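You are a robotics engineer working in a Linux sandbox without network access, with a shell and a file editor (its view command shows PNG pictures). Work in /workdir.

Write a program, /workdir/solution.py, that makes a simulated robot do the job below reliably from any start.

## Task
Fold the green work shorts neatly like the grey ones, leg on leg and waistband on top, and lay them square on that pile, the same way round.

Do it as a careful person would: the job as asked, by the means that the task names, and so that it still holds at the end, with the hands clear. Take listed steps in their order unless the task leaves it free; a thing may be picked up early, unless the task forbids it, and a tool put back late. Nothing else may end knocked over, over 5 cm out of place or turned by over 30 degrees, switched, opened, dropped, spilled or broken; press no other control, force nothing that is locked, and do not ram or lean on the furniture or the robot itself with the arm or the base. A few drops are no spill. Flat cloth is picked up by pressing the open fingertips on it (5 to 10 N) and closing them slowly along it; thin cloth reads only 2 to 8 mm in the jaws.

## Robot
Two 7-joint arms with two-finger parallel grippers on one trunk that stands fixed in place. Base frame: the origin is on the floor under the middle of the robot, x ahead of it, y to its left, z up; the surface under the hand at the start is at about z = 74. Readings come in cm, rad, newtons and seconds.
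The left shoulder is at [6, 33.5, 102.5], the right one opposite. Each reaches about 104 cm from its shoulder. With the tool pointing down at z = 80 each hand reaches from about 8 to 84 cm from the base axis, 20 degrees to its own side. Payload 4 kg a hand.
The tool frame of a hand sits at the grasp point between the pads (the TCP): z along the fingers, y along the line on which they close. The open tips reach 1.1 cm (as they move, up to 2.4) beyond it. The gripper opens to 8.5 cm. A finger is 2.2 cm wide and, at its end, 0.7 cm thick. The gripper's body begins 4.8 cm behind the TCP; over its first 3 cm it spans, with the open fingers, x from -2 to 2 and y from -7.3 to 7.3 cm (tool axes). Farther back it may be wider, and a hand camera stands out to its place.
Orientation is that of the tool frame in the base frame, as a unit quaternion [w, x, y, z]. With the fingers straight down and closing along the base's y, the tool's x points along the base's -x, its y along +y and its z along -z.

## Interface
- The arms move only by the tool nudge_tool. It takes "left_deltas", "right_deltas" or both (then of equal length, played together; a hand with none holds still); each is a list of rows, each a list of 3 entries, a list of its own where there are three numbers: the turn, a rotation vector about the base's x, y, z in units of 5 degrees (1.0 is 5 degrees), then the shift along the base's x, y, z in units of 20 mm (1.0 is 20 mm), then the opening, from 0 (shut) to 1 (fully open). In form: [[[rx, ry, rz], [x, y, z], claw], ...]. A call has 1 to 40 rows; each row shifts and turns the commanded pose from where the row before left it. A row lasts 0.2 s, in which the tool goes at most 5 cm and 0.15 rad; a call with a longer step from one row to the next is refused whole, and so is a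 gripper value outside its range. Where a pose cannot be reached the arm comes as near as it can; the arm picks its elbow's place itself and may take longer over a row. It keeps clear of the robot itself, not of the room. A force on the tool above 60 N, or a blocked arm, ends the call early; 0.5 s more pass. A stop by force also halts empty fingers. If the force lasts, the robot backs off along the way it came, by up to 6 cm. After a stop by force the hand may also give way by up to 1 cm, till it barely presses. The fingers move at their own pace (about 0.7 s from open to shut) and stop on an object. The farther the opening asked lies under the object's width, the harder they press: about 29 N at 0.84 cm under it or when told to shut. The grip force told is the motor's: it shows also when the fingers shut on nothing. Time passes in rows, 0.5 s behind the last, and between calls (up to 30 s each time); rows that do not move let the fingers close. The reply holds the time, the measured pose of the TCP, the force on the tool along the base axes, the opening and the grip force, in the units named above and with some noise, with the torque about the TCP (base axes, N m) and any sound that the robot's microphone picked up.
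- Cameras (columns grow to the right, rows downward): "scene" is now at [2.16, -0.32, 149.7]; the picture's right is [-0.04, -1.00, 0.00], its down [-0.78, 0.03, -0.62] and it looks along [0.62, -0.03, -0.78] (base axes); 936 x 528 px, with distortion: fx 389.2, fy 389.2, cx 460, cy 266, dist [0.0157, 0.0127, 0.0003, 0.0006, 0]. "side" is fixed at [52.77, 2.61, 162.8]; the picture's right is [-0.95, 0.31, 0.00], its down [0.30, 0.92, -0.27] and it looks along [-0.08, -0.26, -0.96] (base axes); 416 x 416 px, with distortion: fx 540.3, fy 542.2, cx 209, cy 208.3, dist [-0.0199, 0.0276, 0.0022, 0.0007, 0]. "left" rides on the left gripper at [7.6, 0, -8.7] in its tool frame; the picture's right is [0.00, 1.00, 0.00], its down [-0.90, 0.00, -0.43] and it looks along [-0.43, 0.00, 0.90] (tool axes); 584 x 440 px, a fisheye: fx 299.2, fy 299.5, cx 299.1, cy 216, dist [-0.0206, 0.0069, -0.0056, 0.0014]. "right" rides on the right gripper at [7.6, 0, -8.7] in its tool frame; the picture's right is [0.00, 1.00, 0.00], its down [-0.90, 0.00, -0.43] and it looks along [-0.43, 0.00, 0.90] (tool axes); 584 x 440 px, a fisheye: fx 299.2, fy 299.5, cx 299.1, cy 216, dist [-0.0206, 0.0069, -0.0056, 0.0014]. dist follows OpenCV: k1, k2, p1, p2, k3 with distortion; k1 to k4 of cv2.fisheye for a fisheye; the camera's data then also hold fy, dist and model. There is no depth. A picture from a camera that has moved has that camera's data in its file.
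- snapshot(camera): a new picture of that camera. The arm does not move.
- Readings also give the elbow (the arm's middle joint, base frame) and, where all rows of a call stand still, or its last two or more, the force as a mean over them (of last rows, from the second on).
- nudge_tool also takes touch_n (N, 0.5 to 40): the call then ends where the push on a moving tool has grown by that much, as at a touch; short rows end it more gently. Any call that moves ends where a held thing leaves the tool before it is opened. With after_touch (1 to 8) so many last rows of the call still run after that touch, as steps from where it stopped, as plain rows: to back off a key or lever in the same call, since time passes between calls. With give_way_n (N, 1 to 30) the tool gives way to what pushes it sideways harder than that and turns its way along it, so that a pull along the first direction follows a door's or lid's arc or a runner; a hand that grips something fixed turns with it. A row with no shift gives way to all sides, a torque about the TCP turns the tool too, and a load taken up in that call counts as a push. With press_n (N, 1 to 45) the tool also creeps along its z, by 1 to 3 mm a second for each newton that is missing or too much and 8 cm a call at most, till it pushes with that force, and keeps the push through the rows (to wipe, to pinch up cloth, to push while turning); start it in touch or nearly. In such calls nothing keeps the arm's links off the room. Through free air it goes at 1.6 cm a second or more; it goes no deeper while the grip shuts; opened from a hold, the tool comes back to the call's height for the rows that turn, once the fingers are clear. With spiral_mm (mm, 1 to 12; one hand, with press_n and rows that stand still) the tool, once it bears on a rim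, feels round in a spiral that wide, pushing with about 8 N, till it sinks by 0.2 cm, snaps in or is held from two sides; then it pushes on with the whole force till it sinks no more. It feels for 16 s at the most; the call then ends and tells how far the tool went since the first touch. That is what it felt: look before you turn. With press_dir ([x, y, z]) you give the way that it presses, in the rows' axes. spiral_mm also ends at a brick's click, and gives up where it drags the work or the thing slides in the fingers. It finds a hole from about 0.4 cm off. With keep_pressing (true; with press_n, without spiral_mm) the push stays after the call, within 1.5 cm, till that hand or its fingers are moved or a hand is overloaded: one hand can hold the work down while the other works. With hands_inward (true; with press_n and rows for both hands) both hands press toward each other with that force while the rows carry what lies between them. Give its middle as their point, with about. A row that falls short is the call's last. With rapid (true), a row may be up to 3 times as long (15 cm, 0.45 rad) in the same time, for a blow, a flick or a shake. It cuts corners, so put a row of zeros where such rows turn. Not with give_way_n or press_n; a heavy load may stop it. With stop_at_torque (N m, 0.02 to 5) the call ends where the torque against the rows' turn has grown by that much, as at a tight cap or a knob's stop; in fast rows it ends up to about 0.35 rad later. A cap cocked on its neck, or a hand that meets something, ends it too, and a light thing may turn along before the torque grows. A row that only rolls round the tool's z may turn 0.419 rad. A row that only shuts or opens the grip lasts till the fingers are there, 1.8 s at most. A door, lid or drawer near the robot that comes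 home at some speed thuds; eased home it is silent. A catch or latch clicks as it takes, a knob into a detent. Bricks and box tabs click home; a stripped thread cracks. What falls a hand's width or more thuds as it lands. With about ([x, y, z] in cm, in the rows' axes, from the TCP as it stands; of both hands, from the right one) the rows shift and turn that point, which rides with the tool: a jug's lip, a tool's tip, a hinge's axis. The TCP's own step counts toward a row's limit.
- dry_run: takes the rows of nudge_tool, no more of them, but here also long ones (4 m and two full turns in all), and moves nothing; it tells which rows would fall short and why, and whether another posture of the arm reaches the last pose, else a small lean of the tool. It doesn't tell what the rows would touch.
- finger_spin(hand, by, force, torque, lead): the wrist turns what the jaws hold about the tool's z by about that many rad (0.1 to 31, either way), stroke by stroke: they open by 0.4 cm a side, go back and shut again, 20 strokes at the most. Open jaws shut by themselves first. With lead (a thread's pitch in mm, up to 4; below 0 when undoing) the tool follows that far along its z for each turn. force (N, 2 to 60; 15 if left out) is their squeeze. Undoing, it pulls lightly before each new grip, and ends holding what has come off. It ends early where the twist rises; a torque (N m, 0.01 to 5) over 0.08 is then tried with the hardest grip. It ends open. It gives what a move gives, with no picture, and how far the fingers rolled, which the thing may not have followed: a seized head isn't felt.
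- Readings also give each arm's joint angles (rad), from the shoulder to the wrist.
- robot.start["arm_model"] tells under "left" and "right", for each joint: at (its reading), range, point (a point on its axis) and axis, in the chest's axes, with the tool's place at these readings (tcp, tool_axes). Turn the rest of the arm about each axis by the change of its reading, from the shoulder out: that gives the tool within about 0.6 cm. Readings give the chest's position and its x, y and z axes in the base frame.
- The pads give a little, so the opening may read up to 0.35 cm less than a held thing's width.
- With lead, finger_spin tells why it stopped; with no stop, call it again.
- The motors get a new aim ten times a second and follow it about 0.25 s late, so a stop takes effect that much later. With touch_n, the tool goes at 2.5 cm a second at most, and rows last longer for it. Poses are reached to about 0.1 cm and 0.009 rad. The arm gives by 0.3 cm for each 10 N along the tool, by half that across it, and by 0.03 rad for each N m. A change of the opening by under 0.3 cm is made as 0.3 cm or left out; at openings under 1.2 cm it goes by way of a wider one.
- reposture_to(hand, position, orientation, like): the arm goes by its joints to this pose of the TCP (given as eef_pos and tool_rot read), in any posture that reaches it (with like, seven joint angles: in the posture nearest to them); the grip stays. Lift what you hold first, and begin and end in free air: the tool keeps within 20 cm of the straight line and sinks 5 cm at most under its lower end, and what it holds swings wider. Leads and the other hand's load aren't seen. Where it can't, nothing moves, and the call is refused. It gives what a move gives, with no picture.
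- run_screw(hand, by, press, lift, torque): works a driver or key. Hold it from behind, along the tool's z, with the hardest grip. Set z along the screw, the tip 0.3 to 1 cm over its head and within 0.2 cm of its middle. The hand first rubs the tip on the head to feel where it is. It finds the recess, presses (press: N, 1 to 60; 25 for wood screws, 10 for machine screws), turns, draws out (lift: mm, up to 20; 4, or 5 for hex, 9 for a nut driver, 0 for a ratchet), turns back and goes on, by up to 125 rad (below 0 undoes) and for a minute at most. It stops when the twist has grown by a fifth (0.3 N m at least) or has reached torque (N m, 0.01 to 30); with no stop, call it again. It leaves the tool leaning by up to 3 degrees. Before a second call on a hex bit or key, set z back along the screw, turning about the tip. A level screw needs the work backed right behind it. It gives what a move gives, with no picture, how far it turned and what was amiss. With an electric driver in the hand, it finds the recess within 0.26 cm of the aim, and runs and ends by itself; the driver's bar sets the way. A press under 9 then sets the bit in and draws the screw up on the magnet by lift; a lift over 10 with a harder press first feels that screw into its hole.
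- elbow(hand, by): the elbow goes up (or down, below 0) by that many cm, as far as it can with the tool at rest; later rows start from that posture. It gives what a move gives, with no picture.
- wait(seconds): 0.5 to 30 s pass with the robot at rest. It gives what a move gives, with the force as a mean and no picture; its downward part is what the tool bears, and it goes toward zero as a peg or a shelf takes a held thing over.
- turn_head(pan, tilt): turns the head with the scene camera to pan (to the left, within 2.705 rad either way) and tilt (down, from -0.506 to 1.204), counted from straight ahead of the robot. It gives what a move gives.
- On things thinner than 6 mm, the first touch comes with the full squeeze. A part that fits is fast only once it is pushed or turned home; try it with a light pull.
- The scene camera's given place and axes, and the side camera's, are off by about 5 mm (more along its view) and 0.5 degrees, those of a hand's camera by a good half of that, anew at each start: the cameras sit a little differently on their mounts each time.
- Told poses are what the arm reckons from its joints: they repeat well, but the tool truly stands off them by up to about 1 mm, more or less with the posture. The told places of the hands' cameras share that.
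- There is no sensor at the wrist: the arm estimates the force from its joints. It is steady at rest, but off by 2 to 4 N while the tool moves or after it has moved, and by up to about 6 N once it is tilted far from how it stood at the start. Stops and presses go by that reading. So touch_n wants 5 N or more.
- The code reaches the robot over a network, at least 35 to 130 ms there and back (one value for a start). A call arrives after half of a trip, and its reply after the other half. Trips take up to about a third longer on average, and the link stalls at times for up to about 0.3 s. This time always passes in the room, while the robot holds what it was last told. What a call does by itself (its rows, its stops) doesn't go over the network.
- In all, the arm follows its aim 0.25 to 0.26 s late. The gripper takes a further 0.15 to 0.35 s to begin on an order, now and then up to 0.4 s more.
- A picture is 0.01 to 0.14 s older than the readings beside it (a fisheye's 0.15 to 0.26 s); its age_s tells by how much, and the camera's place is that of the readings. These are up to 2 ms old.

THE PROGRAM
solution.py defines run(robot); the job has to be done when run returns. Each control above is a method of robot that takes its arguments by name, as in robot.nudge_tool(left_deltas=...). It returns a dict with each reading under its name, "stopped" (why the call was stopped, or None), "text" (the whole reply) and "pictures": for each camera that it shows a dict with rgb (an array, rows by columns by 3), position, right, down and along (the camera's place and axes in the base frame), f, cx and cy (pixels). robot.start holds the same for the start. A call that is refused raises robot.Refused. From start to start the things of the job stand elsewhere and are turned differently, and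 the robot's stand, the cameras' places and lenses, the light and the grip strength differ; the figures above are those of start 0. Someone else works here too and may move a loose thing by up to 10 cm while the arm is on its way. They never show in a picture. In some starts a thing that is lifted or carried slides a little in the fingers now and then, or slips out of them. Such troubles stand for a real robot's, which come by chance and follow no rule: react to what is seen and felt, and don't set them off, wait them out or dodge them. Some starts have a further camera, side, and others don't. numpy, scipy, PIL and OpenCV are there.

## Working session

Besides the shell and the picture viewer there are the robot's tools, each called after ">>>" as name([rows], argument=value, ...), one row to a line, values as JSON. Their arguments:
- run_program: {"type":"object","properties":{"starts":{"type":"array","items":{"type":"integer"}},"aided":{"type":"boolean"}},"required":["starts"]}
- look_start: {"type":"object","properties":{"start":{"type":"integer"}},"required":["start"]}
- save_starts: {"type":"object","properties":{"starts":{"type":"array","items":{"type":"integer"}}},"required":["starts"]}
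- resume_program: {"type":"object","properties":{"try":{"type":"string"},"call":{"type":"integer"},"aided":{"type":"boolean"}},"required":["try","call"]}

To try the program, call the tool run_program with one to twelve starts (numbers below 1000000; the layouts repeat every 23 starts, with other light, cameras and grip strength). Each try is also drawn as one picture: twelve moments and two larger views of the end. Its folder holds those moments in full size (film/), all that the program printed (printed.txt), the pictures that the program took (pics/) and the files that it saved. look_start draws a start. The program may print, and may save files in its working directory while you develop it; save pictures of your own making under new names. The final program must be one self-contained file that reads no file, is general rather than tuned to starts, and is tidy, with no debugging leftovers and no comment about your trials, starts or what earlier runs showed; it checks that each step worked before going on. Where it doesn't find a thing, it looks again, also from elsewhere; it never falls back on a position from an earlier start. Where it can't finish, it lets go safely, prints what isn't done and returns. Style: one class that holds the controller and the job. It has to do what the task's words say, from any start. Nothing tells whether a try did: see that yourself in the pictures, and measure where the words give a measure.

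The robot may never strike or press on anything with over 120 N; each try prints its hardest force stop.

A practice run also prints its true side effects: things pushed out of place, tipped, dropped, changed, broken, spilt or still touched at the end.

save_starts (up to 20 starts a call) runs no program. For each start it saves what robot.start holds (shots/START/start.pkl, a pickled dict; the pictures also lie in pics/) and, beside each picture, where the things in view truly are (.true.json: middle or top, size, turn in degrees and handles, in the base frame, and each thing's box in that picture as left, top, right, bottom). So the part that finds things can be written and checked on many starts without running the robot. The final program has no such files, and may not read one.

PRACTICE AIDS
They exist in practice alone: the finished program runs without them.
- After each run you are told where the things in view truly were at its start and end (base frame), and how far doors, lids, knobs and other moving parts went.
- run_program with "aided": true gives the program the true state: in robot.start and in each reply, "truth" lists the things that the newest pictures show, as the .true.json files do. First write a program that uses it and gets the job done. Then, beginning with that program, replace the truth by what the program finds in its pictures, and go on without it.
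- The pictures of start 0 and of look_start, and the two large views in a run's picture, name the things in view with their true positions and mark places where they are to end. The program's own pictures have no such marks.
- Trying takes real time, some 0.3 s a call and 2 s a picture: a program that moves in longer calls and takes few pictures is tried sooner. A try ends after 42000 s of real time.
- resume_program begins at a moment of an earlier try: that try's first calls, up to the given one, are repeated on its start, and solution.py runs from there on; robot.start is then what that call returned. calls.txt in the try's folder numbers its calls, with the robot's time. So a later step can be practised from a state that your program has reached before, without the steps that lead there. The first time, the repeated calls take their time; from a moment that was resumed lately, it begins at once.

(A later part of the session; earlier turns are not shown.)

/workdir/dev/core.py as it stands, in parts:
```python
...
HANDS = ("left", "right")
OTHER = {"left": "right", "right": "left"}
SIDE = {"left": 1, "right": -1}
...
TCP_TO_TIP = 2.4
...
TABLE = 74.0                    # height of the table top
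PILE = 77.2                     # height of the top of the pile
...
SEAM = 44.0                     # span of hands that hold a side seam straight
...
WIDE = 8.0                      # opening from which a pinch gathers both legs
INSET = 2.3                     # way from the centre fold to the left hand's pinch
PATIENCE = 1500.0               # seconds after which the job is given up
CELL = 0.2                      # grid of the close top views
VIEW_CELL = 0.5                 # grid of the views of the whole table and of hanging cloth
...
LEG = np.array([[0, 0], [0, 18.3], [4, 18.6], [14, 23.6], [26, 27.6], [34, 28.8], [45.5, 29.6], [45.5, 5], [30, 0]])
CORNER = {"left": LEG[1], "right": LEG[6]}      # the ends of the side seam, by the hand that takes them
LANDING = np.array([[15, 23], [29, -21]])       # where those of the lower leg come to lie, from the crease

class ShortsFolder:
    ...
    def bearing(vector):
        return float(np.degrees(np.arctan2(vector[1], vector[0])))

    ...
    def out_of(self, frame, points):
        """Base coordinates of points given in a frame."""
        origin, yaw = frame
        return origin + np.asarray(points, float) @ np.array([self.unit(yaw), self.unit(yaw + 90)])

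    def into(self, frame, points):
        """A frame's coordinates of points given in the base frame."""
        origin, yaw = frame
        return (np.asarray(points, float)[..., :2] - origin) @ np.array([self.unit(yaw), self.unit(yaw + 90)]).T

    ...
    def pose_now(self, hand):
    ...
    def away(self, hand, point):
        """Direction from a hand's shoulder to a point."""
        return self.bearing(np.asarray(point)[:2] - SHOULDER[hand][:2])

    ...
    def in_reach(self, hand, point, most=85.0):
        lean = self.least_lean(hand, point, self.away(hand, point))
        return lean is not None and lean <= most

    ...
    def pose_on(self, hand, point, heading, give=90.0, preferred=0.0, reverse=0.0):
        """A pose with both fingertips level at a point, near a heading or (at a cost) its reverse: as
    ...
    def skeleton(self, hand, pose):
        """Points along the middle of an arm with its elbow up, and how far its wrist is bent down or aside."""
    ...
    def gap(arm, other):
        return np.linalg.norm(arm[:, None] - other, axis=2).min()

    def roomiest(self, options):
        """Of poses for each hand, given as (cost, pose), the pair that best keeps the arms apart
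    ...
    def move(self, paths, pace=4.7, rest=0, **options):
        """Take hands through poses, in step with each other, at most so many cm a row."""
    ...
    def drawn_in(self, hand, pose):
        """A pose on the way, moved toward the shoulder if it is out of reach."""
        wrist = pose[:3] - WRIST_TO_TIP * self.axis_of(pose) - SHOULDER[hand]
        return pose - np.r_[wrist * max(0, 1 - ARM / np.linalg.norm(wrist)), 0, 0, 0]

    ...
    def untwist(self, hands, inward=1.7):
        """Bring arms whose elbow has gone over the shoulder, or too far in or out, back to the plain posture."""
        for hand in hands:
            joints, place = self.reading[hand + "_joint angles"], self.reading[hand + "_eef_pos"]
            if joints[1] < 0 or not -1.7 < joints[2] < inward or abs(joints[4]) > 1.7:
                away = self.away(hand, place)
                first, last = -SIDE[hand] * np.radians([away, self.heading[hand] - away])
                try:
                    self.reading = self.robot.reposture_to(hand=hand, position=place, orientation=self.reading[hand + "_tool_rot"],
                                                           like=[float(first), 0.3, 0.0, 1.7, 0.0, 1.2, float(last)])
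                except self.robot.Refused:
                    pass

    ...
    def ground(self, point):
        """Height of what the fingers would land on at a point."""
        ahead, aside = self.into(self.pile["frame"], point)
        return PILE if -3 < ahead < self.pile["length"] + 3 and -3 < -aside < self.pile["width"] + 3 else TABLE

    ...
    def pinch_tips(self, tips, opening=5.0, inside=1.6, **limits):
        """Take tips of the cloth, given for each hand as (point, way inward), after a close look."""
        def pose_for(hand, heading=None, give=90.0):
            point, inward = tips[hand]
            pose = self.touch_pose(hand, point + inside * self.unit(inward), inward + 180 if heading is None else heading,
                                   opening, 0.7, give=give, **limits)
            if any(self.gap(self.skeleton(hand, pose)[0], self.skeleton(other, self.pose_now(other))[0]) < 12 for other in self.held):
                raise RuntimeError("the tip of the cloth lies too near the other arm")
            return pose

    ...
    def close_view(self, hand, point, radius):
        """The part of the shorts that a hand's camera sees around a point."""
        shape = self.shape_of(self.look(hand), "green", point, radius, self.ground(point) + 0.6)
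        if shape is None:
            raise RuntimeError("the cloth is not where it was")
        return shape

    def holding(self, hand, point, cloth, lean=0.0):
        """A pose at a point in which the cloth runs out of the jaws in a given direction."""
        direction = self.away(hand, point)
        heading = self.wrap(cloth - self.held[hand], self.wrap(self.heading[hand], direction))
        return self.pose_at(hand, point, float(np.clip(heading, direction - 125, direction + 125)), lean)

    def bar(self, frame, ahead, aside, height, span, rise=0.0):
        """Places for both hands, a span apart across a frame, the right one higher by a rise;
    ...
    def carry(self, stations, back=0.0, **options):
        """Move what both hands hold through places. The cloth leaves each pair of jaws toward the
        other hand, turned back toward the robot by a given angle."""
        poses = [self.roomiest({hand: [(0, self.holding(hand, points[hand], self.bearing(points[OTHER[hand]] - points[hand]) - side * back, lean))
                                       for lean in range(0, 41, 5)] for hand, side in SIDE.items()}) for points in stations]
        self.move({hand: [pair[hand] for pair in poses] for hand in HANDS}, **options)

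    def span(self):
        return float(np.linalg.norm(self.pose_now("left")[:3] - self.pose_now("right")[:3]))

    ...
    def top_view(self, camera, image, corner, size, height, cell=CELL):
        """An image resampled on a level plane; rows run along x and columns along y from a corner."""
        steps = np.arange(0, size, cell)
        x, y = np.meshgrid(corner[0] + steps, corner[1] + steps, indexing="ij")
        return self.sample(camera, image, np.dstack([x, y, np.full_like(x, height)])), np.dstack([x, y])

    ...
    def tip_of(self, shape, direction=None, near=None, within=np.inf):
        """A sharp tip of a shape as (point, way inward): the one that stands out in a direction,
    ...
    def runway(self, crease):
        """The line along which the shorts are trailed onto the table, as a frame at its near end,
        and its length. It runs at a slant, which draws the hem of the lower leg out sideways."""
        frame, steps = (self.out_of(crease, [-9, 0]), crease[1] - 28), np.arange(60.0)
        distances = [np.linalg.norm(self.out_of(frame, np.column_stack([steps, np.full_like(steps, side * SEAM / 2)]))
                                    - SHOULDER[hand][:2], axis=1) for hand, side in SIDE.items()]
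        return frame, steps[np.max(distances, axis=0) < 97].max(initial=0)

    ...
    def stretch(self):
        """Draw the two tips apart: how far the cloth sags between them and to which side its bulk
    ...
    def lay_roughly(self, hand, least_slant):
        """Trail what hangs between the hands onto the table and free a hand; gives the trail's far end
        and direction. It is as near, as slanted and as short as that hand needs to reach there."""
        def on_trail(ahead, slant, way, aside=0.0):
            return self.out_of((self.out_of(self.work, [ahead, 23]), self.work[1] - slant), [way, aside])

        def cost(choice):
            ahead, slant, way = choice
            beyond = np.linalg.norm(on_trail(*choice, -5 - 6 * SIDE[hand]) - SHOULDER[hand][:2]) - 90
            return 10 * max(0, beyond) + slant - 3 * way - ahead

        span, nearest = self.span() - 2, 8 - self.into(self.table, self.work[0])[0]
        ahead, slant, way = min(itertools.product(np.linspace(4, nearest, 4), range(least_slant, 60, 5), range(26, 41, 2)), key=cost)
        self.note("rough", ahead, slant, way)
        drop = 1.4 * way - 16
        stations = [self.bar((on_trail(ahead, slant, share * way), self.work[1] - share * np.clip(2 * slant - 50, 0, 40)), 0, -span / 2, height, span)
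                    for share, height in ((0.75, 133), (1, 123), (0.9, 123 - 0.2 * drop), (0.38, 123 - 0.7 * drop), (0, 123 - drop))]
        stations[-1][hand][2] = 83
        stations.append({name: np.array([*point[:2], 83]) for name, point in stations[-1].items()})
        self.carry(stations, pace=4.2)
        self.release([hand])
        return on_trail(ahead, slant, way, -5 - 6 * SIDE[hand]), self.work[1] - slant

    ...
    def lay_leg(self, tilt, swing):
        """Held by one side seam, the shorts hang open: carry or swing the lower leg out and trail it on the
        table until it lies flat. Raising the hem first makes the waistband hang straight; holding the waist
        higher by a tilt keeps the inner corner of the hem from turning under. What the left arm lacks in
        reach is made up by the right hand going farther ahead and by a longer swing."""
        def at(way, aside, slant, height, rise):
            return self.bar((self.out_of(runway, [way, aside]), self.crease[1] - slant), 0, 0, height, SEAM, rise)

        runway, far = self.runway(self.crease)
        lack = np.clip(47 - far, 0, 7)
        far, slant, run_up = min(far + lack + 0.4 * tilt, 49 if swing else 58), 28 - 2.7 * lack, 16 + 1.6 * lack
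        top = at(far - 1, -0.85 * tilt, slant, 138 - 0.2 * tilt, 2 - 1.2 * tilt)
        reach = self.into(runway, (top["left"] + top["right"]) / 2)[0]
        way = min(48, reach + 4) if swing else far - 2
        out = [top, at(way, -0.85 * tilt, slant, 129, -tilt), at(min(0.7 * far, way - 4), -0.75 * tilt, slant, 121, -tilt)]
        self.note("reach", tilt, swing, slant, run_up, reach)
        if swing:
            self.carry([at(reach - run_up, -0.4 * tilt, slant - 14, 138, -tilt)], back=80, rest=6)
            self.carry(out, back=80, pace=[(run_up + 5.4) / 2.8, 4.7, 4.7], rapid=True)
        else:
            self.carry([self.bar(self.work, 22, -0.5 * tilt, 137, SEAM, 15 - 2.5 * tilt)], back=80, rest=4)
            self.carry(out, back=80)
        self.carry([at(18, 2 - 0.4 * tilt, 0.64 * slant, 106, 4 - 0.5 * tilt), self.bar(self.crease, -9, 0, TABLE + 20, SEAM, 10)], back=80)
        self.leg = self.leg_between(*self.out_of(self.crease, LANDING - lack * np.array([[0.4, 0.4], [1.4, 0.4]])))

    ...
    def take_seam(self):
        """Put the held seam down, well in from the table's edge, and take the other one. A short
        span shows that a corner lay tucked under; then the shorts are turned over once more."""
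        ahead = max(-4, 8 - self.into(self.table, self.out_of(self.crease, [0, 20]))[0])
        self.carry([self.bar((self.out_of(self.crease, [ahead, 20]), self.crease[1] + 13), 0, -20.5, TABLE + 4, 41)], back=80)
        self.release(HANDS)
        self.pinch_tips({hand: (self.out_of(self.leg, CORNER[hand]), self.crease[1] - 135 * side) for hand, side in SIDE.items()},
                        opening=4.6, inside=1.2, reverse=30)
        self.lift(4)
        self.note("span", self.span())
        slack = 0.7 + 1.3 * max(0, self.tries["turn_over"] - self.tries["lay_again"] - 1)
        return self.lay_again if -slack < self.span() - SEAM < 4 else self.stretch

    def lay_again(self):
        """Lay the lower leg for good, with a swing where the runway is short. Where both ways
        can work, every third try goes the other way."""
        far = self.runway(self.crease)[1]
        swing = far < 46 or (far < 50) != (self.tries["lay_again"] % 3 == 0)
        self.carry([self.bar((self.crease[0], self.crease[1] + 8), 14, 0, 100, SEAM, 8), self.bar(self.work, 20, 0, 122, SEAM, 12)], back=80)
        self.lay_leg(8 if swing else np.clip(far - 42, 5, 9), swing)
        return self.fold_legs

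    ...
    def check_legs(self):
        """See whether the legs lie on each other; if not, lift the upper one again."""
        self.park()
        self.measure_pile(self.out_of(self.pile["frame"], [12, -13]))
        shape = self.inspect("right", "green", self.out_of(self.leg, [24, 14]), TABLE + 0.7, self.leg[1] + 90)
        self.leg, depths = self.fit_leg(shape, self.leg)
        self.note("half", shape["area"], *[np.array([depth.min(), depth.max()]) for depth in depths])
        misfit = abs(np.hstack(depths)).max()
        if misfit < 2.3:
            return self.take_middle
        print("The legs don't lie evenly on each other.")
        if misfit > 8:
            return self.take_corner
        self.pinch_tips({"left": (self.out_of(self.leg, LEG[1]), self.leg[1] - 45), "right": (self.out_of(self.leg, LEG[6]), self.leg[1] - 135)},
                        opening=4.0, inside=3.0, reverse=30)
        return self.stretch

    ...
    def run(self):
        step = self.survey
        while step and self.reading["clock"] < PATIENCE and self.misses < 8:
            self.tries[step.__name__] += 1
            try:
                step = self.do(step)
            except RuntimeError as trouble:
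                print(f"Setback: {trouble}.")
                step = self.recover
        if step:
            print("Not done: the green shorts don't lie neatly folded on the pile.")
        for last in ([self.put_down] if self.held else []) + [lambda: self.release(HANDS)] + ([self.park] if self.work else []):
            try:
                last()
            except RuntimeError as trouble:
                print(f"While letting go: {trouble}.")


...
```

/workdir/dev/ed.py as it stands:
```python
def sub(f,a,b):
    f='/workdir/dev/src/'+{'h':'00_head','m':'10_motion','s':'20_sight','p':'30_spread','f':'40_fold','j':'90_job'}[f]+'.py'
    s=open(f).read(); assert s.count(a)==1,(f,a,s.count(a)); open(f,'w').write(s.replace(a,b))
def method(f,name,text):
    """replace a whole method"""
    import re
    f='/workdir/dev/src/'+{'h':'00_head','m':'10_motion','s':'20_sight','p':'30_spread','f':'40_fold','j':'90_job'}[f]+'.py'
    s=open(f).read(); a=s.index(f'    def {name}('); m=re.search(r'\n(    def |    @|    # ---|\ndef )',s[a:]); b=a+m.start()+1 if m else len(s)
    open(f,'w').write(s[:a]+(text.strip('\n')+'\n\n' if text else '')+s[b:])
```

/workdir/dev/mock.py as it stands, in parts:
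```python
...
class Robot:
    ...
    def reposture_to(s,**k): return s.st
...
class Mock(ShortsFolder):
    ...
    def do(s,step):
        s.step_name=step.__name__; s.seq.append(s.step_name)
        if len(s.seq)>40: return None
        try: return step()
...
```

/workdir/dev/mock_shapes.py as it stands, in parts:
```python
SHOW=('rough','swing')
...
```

```bash
cd /workdir/dev; cp -r src src_v9; cat > z.py <<'E'
from ed import *
sub('f','lack = np.clip(47 - far, 0, 7)','lack = np.clip(47 - far, 2 if swing else 0, 7)')
sub('f','''Put the held seam down, well in from the table's edge, and take the other one. A short
        span shows that a corner lay tucked under; then the shorts are turned over once more."""''','''Put the held seam down, well in from the table's edge, and take the other one. After a short span, a
        corner may have lain tucked under: unless the shorts then hang at full length, they are turned over once more."""''')
sub('f','''        slack = 0.7 + 1.3 * max(0, self.tries["turn_over"] - self.tries["lay_again"] - 1)
        return self.lay_again if -slack < self.span() - SEAM < 4 else self.stretch
''','''        short = SEAM - self.span()
        if -4 < short < 0.7:
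            self.carry([self.bar((self.crease[0], self.crease[1] + 8), 14, 0, 100, SEAM, 8),
                        self.bar(self.work, 20, 0, 122, SEAM, 12)], back=80)
            return self.lay_again
        step = self.stretch()
        return self.lay_again if step == self.turn_over and short < 5 and self.drop > 60 else step
''')
sub('f','''        self.carry([self.bar((self.crease[0], self.crease[1] + 8), 14, 0, 100, SEAM, 8), self.bar(self.work, 20, 0, 122, SEAM, 12)], back=80)
''','')
sub('f','''        misfit = abs(np.hstack(depths)).max()
''','''        misfit = abs(np.hstack([depths[0] - 0.5, *depths[1:]])).max()       # the thick waistband looks longer
''')
sub('h','PATIENCE = 1500.0','PATIENCE = 1200.0')
sub('j','''            except RuntimeError as trouble:
                print(f"Setback''','''            except (RuntimeError, ValueError) as trouble:
                print(f"Setback''')
E
python z.py
cat > mk3.py <<'E'
"""build the tidy solution.py from src"""
import ast,glob
s=''.join(open(f).read() for f in sorted(glob.glob('/workdir/dev/src/*.py')))
open('/workdir/dev/core.py','w').write(s)
L=s.split('\n'); drop=set()
for n in ast.walk(ast.parse(s)):
    if isinstance(n,ast.Expr) and isinstance(n.value,ast.Call) and getattr(n.value.func,'attr','')=='note': drop|=set(range(n.lineno-1,n.end_lineno))
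    if isinstance(n,ast.FunctionDef) and n.name in('note','do'): drop|=set(range(n.lineno-1,n.end_lineno+1))
s='\n'.join(l for i,l in enumerate(L) if i not in drop).replace('self.do(step)','step()')
open('/workdir/solution.py','w').write(s); compile(s,'s','exec')
E
python mk3.py; cd ..; wc solution.py; awk 'length>130{print FILENAME": "FNR": "length}' solution.py | wc -l; awk 'length>130{print FNR": "$0}' solution.py; python -m pyflakes solution.py 2>&1 | head; cat dev/mock.py | head -80
```

```text
 1127  7989 66978 solution.py
28
164:                     options.append((abs(lean - preferred) + 0.7 * abs(change) + 0.02 * abs(turned - direction) + reverse * flip, pose))
224:                 count = max(count, (np.linalg.norm(change[:3]) + TCP_TO_TIP * np.radians(lean)) / stride, turn / (0.42 if "rapid" in options else 0.14))
226:                 tracks[hand] += [self.drawn_in(hand, pose) for pose in np.linspace(tracks[hand][-1], path[index], int(np.ceil(count)) + 1)[1:]]
240:             hit = self.reading["stopped"] and "arm was blocked;" not in self.reading["stopped"]      # a bare block is a lagging joint
311:                     self.reading = self.robot.reposture_to(hand=hand, position=place, orientation=self.reading[hand + "_tool_rot"],
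402:             if any(self.gap(self.skeleton(hand, pose)[0], self.skeleton(other, self.pose_now(other))[0]) < 12 for other in self.held):
411:             tips.update({hand: self.tip_of(self.close_view(hand, point, 18), near=point, within=11) for hand, point in expected.items()})
416:         poses.update({hand: pose_for(hand, self.heading[hand], 30) for hand in tips if abs(poses[hand][3] - self.heading[hand]) > 60})
441:             points = {hand: self.spot(frame, shortened, aside + side * half, height - side * rise / 2) for hand, side in SIDE.items()}
449:         poses = [self.roomiest({hand: [(0, self.holding(hand, points[hand], self.bearing(points[OTHER[hand]] - points[hand]) - side * back, lean))
583:         top, green = np.max([[self.top_view(camera, masks[colour], corner, 240, TABLE, VIEW_CELL)[0] for colour in ("table", "green")]
585:         solid, heap = (cv2.morphologyEx(np.uint8(mask), cv2.MORPH_OPEN, np.ones((11, 11), np.uint8)) for mask in (top | green, green))
688:             waist, hem = (self.into(self.table, self.out_of(crease, points)) for points in ([[0, 23], [18, 23]], [[0, -23], [30, -25]]))
689:             margins = [waist[0, 0] - 5, hem[0, 0] - 5, *(-6 - waist[:, 1]), *(hem[:, 1] - pile), (self.runway(crease)[1] - 46) / 3,
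705:             return "left" if self.into(self.pile["frame"], middle)[1] > 0 and self.in_reach("left", [*point, TABLE], most) else "right"
719:         opening, inside = (4.2 + 0.5 * attempt, 4.2) if self.ground(middle) == PILE else [(6.2, 3.9), (4.2, 0.9), (5.2, 2.4)][attempt]
795:         ahead, slant, way = min(itertools.product(np.linspace(4, nearest, 4), range(least_slant, 60, 5), range(26, 41, 2)), key=cost)
797:         stations = [self.bar((on_trail(ahead, slant, share * way), self.work[1] - share * np.clip(2 * slant - 50, 0, 40)), 0, -span / 2, height, span)
798:                     for share, height in ((0.75, 133), (1, 123), (0.9, 123 - 0.2 * drop), (0.38, 123 - 0.7 * drop), (0, 123 - drop))]
863:         self.carry([at(18, 2 - 0.4 * tilt, 0.64 * slant, 106, 4 - 0.5 * tilt), self.bar(self.crease, -9, 0, TABLE + 20, SEAM, 10)], back=80)
906:             self.move({hand: [self.holding(hand, self.spot(self.leg, down, out, TABLE + height), self.leg[1] - 90 + 45 * SIDE[hand])
935:         self.pinch_tips({"left": (self.out_of(self.leg, LEG[1]), self.leg[1] - 45), "right": (self.out_of(self.leg, LEG[6]), self.leg[1] - 135)},
952:                 pose = self.touch_pose(hand, points[hand], outward - turn * SIDE[hand], WIDE, 6.0, give=0, preferred=lean, reverse=99)
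1026:         self.move({hand: self.pose_at(hand, pose[:3], pose[3], min(30, np.linalg.norm(pose[4:]))) for hand, pose in clear.items()})
1035:         end = start + np.r_[self.out_of((0, pile[1]), [max(0, self.pile["length"] + 0.6 - ahead), min(0, -18 - aside)]), 0, 0, 0, 0]
1045:         poses = [self.pose_on("right", spot, self.away("right", spot), reverse=99) for spot in spots if self.in_reach("right", spot, 55)]
1048:             self.move({"right": [self.raised(pose, by) for pose in poses for by in (5, 0, 0, 0, 5)]}, pace=[4.7, 2.5, 2.5, 2.5, 4.7] * len(poses))
1060:         sticking_out = max(-own[:, 0].min(), own[:, 1].max(), own[:, 0].max() - parcel["length"] - 0.8)      # a raised waist corner looks longer
python3.13: No module named pyflakes
"""kinematic mock: python dev/mock.py [layouts]"""
import sys,pickle,traceback,numpy as np,cv2
sys.path.insert(0,'/workdir/dev')
from scipy.spatial.transform import Rotation as Rot
import core
from core import *
T=pickle.load(open('/workdir/dev/tables.pkl','rb'))
class Robot:
    class Refused(Exception): pass
    def __init__(s,n):
        s.start=pickle.load(open(f'/workdir/shots/{n}/start.pkl','rb')); s.st={k:v for k,v in s.start.items() if k!='pictures'}; s.st['stopped']=None; s.t=0; s.warn={}; s.c=None; s.limit=None
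    def nudge_tool(s,**k):
        st=dict(s.st); st['stopped']=None
        H=[h for h in HANDS if h+'_deltas' in k]; n=len(k[H[0]+'_deltas']); assert 1<=n<=40 and all(len(k[h+'_deltas'])==n for h in H)
        for i in range(n):
            for h in H:
                r,d,g=k[h+'_deltas'][i]; r=np.radians(np.array(r)*5); d=np.array(d)*2
                if np.linalg.norm(r)>.15*(1+2*('rapid' in k)) or np.linalg.norm(d)>5*(1+2*('rapid' in k)) or not 0<=g<=1: raise s.Refused(f'{r} {d} {g}')
                q=st[h+'_tool_rot']; R=Rot.from_rotvec(r)*Rot.from_quat([*q[1:],q[0]]); q=R.as_quat()
                st[h+'_tool_rot']=[q[3],*q[:3]]; st[h+'_eef_pos']=p=np.array(st[h+'_eef_pos'])+d; st[h+'_finger_gap']=max(.4,g*8.5)
                w=p-30.95*R.apply([0,0,1])-SHOULDER[h]; sp=np.linalg.norm(w)
                up=np.degrees(np.arcsin(w[2]/sp)+np.arccos(np.clip((sp**2+42**2-31.4**2)/(2*sp*42),-1,1)))
                rel=abs(s.c.wrap(s.c.heading[h]-s.c.away(h,p)))
                for name,v,lim in (('far',sp,73.0),('steep',up,88),('near',-sp,-25),('body',-np.hypot(*p[:2]),-20)):
                    if v>lim: key=(s.c.step_name,h[0],name); s.warn[key]=max(s.warn.get(key,-99),round(v))
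            s.t+=.2
            old=s.c.reading; s.c.reading=st; Q={h:s.c.pose_now(h) for h in HANDS}; gp=s.c.gap_between(Q); s.c.reading=old
            for h in HANDS:
                a,b=s.c.skeleton(h,Q[h])
                nk=np.hypot(a[:,0],a[:,1])[a[:,2]>115].min(initial=99)
                if nk<14: key=(s.c.step_name,h[0],'NECK'); s.warn[key]=min(s.warn.get(key,99),round(nk))
                wl=(s.c.into(s.c.table,a)[:,1]+s.c.table_width).min() if s.c.table else 99
                if wl<14 and s.c.step_name not in('lay_on_pile','check_pile'): key=(s.c.step_name,h[0],'wall'); s.warn[key]=min(s.warn.get(key,99),round(wl))
                if b<12: key=(s.c.step_name,h[0],'bend'); s.warn[key]=min(s.warn.get(key,99),round(b))
            if gp<15: key=(s.c.step_name,'gap'); s.warn[key]=min(s.warn.get(key,99),round(gp))
            if 'touch_n' in k and s.limit and np.linalg.norm(st['left_eef_pos']-st['right_eef_pos'])>s.limit: st['stopped']='touch'; break
        s.t+=.6; s.st=st; return st
    def reposture_to(s,**k): return s.st
    def turn_head(s,**k): s.t+=1; return s.st
    def snapshot(s,camera): return {'pictures':s.start['pictures']}
class Mock(ShortsFolder):
    step_name=''
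    def gap_between(s,Q): a,b=(s.skeleton(h,Q[h])[0] for h in HANDS); return np.linalg.norm(a[:,None]-b,axis=2).min()
    def find_table(s,c): s.table,s.table_width=T[s.n]; return True
    def poly(s,P):
        corner=P.min(0)-20; m=np.zeros(tuple(np.int32((np.ptp(P,axis=0)+40)/CELL)),np.uint8); cv2.fillPoly(m,[np.int32((P-corner)/CELL)[:,::-1]],1)
        m,o=s.largest(m); cells=corner+np.argwhere(m)*CELL
        d=cv2.distanceTransform(m,cv2.DIST_L2,5)-cv2.distanceTransform(1-m,cv2.DIST_L2,5)
        return dict(camera=None,corner=corner,cells=cells,cover=cells,edge=corner+o*CELL,area=len(cells)*CELL**2,depth=cv2.GaussianBlur(d*CELL,(0,0),1.))
    def flat(s,u): return (s.out_of(s.work,[u+17.8,27.8]),s.work[1]-90+14)
    def shape_of(s,camera,colour,centre,radius,height): return None if radius==16 else s.poly(SHAPES(s,colour))
    def silhouette(s):
        if s.step_name in('take_lowest','hand_over'): return np.array([[65,0.]])
        if s.step_name=='lay_on_pile': return np.array([[d,a] for d in np.arange(0,24,.5) for a in np.arange(-14,14,.5)])
        if 'take_apex' in s.seq: return np.array([[54,13],[20,-13.],[0 if s.span()>40 else 10,0]]+[[20,0]]*6600)
        return np.array([[44,13],[20,-13.],[15,0]]+[[20,0]]*5000)
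    def hang(s,*a): r=super().hang(*a); s.place=r[0]; s.notes.append(('hang',r[0])); return r
    def note(s,*v):
        s.notes.append(v)
    def do(s,step):
        s.step_name=step.__name__; s.seq.append(s.step_name)
        if len(s.seq)>40: return None
        try: return step()
        except RuntimeError as e: s.robot.warn['FAIL '+s.step_name]=str(e); raise SystemExit
exec(open('/workdir/dev/mock_shapes.py').read())
if __name__=='__main__':
  for n in [int(a) for a in sys.argv[1:]] or range(23):
    r=Robot(n); c=Mock(r); r.c=c; c.n=n; c.notes=[]; c.seq=[]
    try: c.run()
    except SystemExit: pass
    print(n,f't={r.t:.0f}',c.seq[-1],*[np.round(np.hstack(v[1:4])).astype(int).tolist() for v in c.notes if v[0] in SHOW],*[f"{'.'.join(k) if isinstance(k,tuple) else k}={v}" for k,v in r.warn.items()])
```

```bash
cd /workdir/dev; cp core.py /tmp/core_before.py; cat > z.py <<'E'
from ed import *
sub('m','''                    options.append((abs(lean - preferred) + 0.7 * abs(change) + 0.02 * abs(turned - direction) + reverse * flip, pose))''',
'''                    cost = abs(lean - preferred) + 0.7 * abs(change) + 0.02 * abs(turned - direction) + reverse * flip
                    options.append((cost, pose))''')
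sub('m','''                count = max(count, (np.linalg.norm(change[:3]) + TCP_TO_TIP * np.radians(lean)) / stride, turn / (0.42 if "rapid" in options else 0.14))''',
'''                shift = np.linalg.norm(change[:3]) + TCP_TO_TIP * np.radians(lean)
                count = max(count, shift / stride, turn / (0.42 if "rapid" in options else 0.14))''')
sub('m','''                tracks[hand] += [self.drawn_in(hand, pose) for pose in np.linspace(tracks[hand][-1], path[index], int(np.ceil(count)) + 1)[1:]]''',
'''                between = np.linspace(tracks[hand][-1], path[index], int(np.ceil(count)) + 1)[1:]
                tracks[hand] += [self.drawn_in(hand, pose) for pose in between]''')
sub('m','''            hit = self.reading["stopped"] and "arm was blocked;" not in self.reading["stopped"]      # a bare block is a lagging joint''',
'''            hit = self.reading["stopped"] and "arm was blocked;" not in self.reading["stopped"]     # not just a lagging joint''')
sub('m','''                    self.reading = self.robot.reposture_to(hand=hand, position=place, orientation=self.reading[hand + "_tool_rot"],
                                                           like=[float(first), 0.3, 0.0, 1.7, 0.0, 1.2, float(last)])
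                except self.robot.Refused:
                    pass''','''                    self.reading = self.robot.reposture_to(
                        hand=hand, position=place, orientation=self.reading[hand + "_tool_rot"],
                        like=[float(first), 0.3, 0.0, 1.7, 0.0, 1.2, float(last)])''')
sub('m','''self.heading[hand] - away])
                try:''','''self.heading[hand] - away])
                with contextlib.suppress(self.robot.Refused):''')
sub('m','''            if any(self.gap(self.skeleton(hand, pose)[0], self.skeleton(other, self.pose_now(other))[0]) < 12 for other in self.held):''',
'''            arm = self.skeleton(hand, pose)[0]
            if any(self.gap(arm, self.skeleton(other, self.pose_now(other))[0]) < 12 for other in self.held):''')
sub('m','''            tips.update({hand: self.tip_of(self.close_view(hand, point, 18), near=point, within=11) for hand, point in expected.items()})''',
'''            for hand, point in expected.items():
                tips[hand] = self.tip_of(self.close_view(hand, point, 18), near=point, within=11)''')
sub('m','''        poses.update({hand: pose_for(hand, self.heading[hand], 30) for hand in tips if abs(poses[hand][3] - self.heading[hand]) > 60})''',
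'''        for hand in tips:
            if abs(poses[hand][3] - self.heading[hand]) > 60:
                poses[hand] = pose_for(hand, self.heading[hand], 30)''')
sub('m','''            points = {hand: self.spot(frame, shortened, aside + side * half, height - side * rise / 2) for hand, side in SIDE.items()}''',
'''            points = {hand: self.spot(frame, shortened, aside + side * half, height - side * rise / 2)
                      for hand, side in SIDE.items()}''')
sub('m','''        poses = [self.roomiest({hand: [(0, self.holding(hand, points[hand], self.bearing(points[OTHER[hand]] - points[hand]) - side * back, lean))
                                       for lean in range(0, 41, 5)] for hand, side in SIDE.items()}) for points in stations]''',
'''        def choices(hand, points):
            cloth = self.bearing(points[OTHER[hand]] - points[hand]) - SIDE[hand] * back
            return [(0, self.holding(hand, points[hand], cloth, lean)) for lean in range(0, 41, 5)]

        poses = [self.roomiest({hand: choices(hand, points) for hand in HANDS}) for points in stations]''')
sub('s','''        top, green = np.max([[self.top_view(camera, masks[colour], corner, 240, TABLE, VIEW_CELL)[0] for colour in ("table", "green")]
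                             for camera, masks in zip(cameras, map(self.colours, cameras))], axis=0) > 0.5
        solid, heap = (cv2.morphologyEx(np.uint8(mask), cv2.MORPH_OPEN, np.ones((11, 11), np.uint8)) for mask in (top | green, green))''',
'''        views = [[self.top_view(camera, masks[colour], corner, 240, TABLE, VIEW_CELL)[0] for colour in ("table", "green")]
                 for camera, masks in zip(cameras, map(self.colours, cameras))]
        top, green = np.max(views, axis=0) > 0.5
        solid, heap = (cv2.morphologyEx(np.uint8(mask), cv2.MORPH_OPEN, np.ones((11, 11), np.uint8))
                       for mask in (top | green, green))''')
sub('p','''            waist, hem = (self.into(self.table, self.out_of(crease, points)) for points in ([[0, 23], [18, 23]], [[0, -23], [30, -25]]))
            margins = [waist[0, 0] - 5, hem[0, 0] - 5, *(-6 - waist[:, 1]), *(hem[:, 1] - pile), (self.runway(crease)[1] - 46) / 3,
                       *((end[0] - 20) / 2 for end in ends.values()),''',
'''            waist, hem = self.into(self.table, self.out_of(crease, [[[0, 23], [18, 23]], [[0, -23], [30, -25]]]))
            margins = [waist[0, 0] - 5, hem[0, 0] - 5, *(-6 - waist[:, 1]), *(hem[:, 1] - pile),
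                       (self.runway(crease)[1] - 46) / 3, *((end[0] - 20) / 2 for end in ends.values()),''')
sub('p','''            return "left" if self.into(self.pile["frame"], middle)[1] > 0 and self.in_reach("left", [*point, TABLE], most) else "right"''',
'''            left_of_pile = self.into(self.pile["frame"], middle)[1] > 0
            return "left" if left_of_pile and self.in_reach("left", [*point, TABLE], most) else "right"''')
sub('p','''        opening, inside = (4.2 + 0.5 * attempt, 4.2) if self.ground(middle) == PILE else [(6.2, 3.9), (4.2, 0.9), (5.2, 2.4)][attempt]''',
'''        opening, inside = [(6.2, 3.9), (4.2, 0.9), (5.2, 2.4)][attempt]
        if self.ground(middle) == PILE:
            opening, inside = 4.2 + 0.5 * attempt, 4.2''')
sub('p','''        ahead, slant, way = min(itertools.product(np.linspace(4, nearest, 4), range(least_slant, 60, 5), range(26, 41, 2)), key=cost)''',
'''        choices = itertools.product(np.linspace(4, nearest, 4), range(least_slant, 60, 5), range(26, 41, 2))
        ahead, slant, way = min(choices, key=cost)''')
sub('p','''        drop = 1.4 * way - 16
        stations = [self.bar((on_trail(ahead, slant, share * way), self.work[1] - share * np.clip(2 * slant - 50, 0, 40)), 0, -span / 2, height, span)
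                    for share, height in ((0.75, 133), (1, 123), (0.9, 123 - 0.2 * drop), (0.38, 123 - 0.7 * drop), (0, 123 - drop))]''',
'''        drop, turn = 1.4 * way - 16, np.clip(2 * slant - 50, 0, 40)
        stations = [self.bar((on_trail(ahead, slant, share * way), self.work[1] - share * turn), 0, -span / 2, 123 - sunk, span)
                    for share, sunk in ((0.75, -10), (1, 0), (0.9, 0.2 * drop), (0.38, 0.7 * drop), (0, drop))]''')
sub('f','''106, 4 - 0.5 * tilt), self.bar(self.crease, -9, 0, TABLE + 20, SEAM, 10)], back=80)''','''106, 4 - 0.5 * tilt),
                    self.bar(self.crease, -9, 0, TABLE + 20, SEAM, 10)], back=80)''')
sub('f','''            self.move({hand: [self.holding(hand, self.spot(self.leg, down, out, TABLE + height), self.leg[1] - 90 + 45 * SIDE[hand])
                              for down, out, height in path] for hand, path in zip(HANDS, (left, right))}, pace=3)''',
'''            self.move({hand: [self.holding(hand, self.spot(self.leg, down, out, TABLE + height), self.leg[1] + INWARD[hand])
                              for down, out, height in path] for hand, path in zip(HANDS, (left, right))}, pace=3)''')
sub('h','''LANDING = ''','''INWARD = {"left": -45, "right": -135}           # the way from there into the cloth, from the way down the leg
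LANDING = ''')
sub('h','''# where those of the lower leg come to lie''','''# where the lower leg's corners come to lie''')
sub('f','''        self.pinch_tips({"left": (self.out_of(self.leg, LEG[1]), self.leg[1] - 45), "right": (self.out_of(self.leg, LEG[6]), self.leg[1] - 135)},''',
'''        self.pinch_tips({hand: (self.out_of(self.leg, CORNER[hand]), self.leg[1] + INWARD[hand]) for hand in HANDS},''')
sub('f','''outward - turn * SIDE[hand], WIDE, 6.0, give=0, preferred=lean, reverse=99)''','''outward - turn * SIDE[hand], WIDE, 6.0,
                                       give=0, preferred=lean, reverse=99)''')
sub('f','''min(30, np.linalg.norm(pose[4:]))) for hand, pose in clear.items()})''','''min(30, np.linalg.norm(pose[4:])))
                   for hand, pose in clear.items()})''')
sub('f','''        end = start + np.r_[self.out_of((0, pile[1]), [max(0, self.pile["length"] + 0.6 - ahead), min(0, -18 - aside)]), 0, 0, 0, 0]''',
'''        stroke = self.out_of((0, pile[1]), [max(0, self.pile["length"] + 0.6 - ahead), min(0, -18 - aside)])
        end = start + np.r_[stroke, 0, 0, 0, 0]''')
sub('f','''        poses = [self.pose_on("right", spot, self.away("right", spot), reverse=99) for spot in spots if self.in_reach("right", spot, 55)]''',
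'''        poses = [self.pose_on("right", spot, self.away("right", spot), reverse=99)
                 for spot in spots if self.in_reach("right", spot, 55)]''')
sub('f','''for by in (5, 0, 0, 0, 5)]}, pace=[4.7''','''for by in (5, 0, 0, 0, 5)]},
                      pace=[4.7''')
sub('f','''        sticking_out = max(-own[:, 0].min(), own[:, 1].max(), own[:, 0].max() - parcel["length"] - 0.8)      # a raised waist corner looks longer''',
'''        past_waist = own[:, 0].max() - parcel["length"] - 0.8       # a raised waist corner looks longer
        sticking_out = max(-own[:, 0].min(), own[:, 1].max(), past_waist)''')
E
python z.py && python mk3.py; cd ..; awk 'length>130{print FNR": "$0}' solution.py; grep -nE "note|self\.do\(|open\(|pickle|truth|start [0-9]" solution.py; time python dev/mock.py 2>&1 | cut -c1-200; cat dev/mockx.py | head -40
```

```text
0 t=159 check_pile [4, 25, 40] [0, 5, 0]
1 t=159 check_pile [4, 25, 40] [0, 5, 0] take_middle.gap=15
2 t=162 check_pile [4, 25, 40] [0, 5, 12] take_middle.gap=13 lay_on_pile.gap=14
3 t=158 check_pile [4, 25, 40] [0, 5, 0] lay_on_pile.gap=15
4 t=159 check_pile [4, 25, 40] [0, 5, 0]
5 t=162 check_pile [1, 55, 30] [0, -4, 0] lay_on_pile.gap=12
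6 t=157 check_pile [4, 25, 40] [0, 5, 0]
7 t=159 check_pile [4, 25, 40] [0, 5, 0]
8 t=165 check_pile [4, 25, 40] [6, 5, 34] take_middle.gap=15 lay_on_pile.gap=15 lay_on_pile.l.bend=10
9 t=160 check_pile [4, 25, 40] [0, 5, 0] lay_on_pile.gap=15
10 t=161 check_pile [4, 25, 40] [0, 5, 14]
11 t=158 check_pile [4, 25, 40] [0, 5, 0] lay_on_pile.gap=15
12 t=159 check_pile [4, 25, 40] [0, 5, 0] lay_on_pile.gap=14
13 t=159 check_pile [4, 25, 40] [0, 5, 0]
14 t=159 check_pile [4, 25, 40] [0, 5, 0] turn_over.r.steep=90 take_seam.r.steep=88 take_middle.gap=14 lay_on_pile.gap=15
15 t=157 check_pile [4, 25, 40] [0, 5, 0]
16 t=158 check_pile [4, 25, 40] [0, 5, 0] stretch.l.steep=90 lay_again.r.wall=13
17 t=156 check_pile [4, 25, 40] [0, 5, 0]
18 t=159 check_pile [-2, 45, 40] [0, 2, 0] stretch.l.steep=91 take_middle.l.steep=91 take_middle.gap=14 lay_on_pile.gap=14
19 t=160 check_pile [4, 25, 40] [0, 5, 26] take_middle.gap=13 lay_on_pile.gap=15
20 t=159 check_pile [4, 25, 40] [0, 5, 18] take_middle.gap=13 lay_on_pile.gap=14
21 t=159 check_pile [4, 25, 40] [0, 5, 18] lay_again.r.steep=89 take_middle.gap=14 lay_on_pile.gap=15
22 t=160 check_pile [4, 25, 40] [0, 5, 24] survey.r.steep=103 take_middle.gap=13 lay_on_pile.gap=15
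import sys; sys.path.insert(0,'/workdir/dev')
from mock import *
Dev=Mock; exec(open(sys.argv[1]).read()); SHOW=('variant',)
for n in [int(a) for a in sys.argv[2:]] or range(23):
    r=Robot(n); c=Mock(r); r.c=c; c.n=n; c.notes=[]; c.seq=[]
    try: c.run()
    except SystemExit: pass
    print(n,f't={r.t:.0f}',c.seq[-1],*[np.round(np.hstack(v[1:5])).astype(int).tolist() for v in c.notes if v[0] in SHOW],*[f"{'.'.join(k) if isinstance(k,tuple) else k}={v}" for k,v in r.warn.items() if k[0] not in('take_middle','lay_on_pile')])
real	0m25.702s
user	0m25.559s
sys	0m0.257s
```

```bash
cd /workdir; cp solution.py dev/final_v1.py
```

```text
(no output)
```

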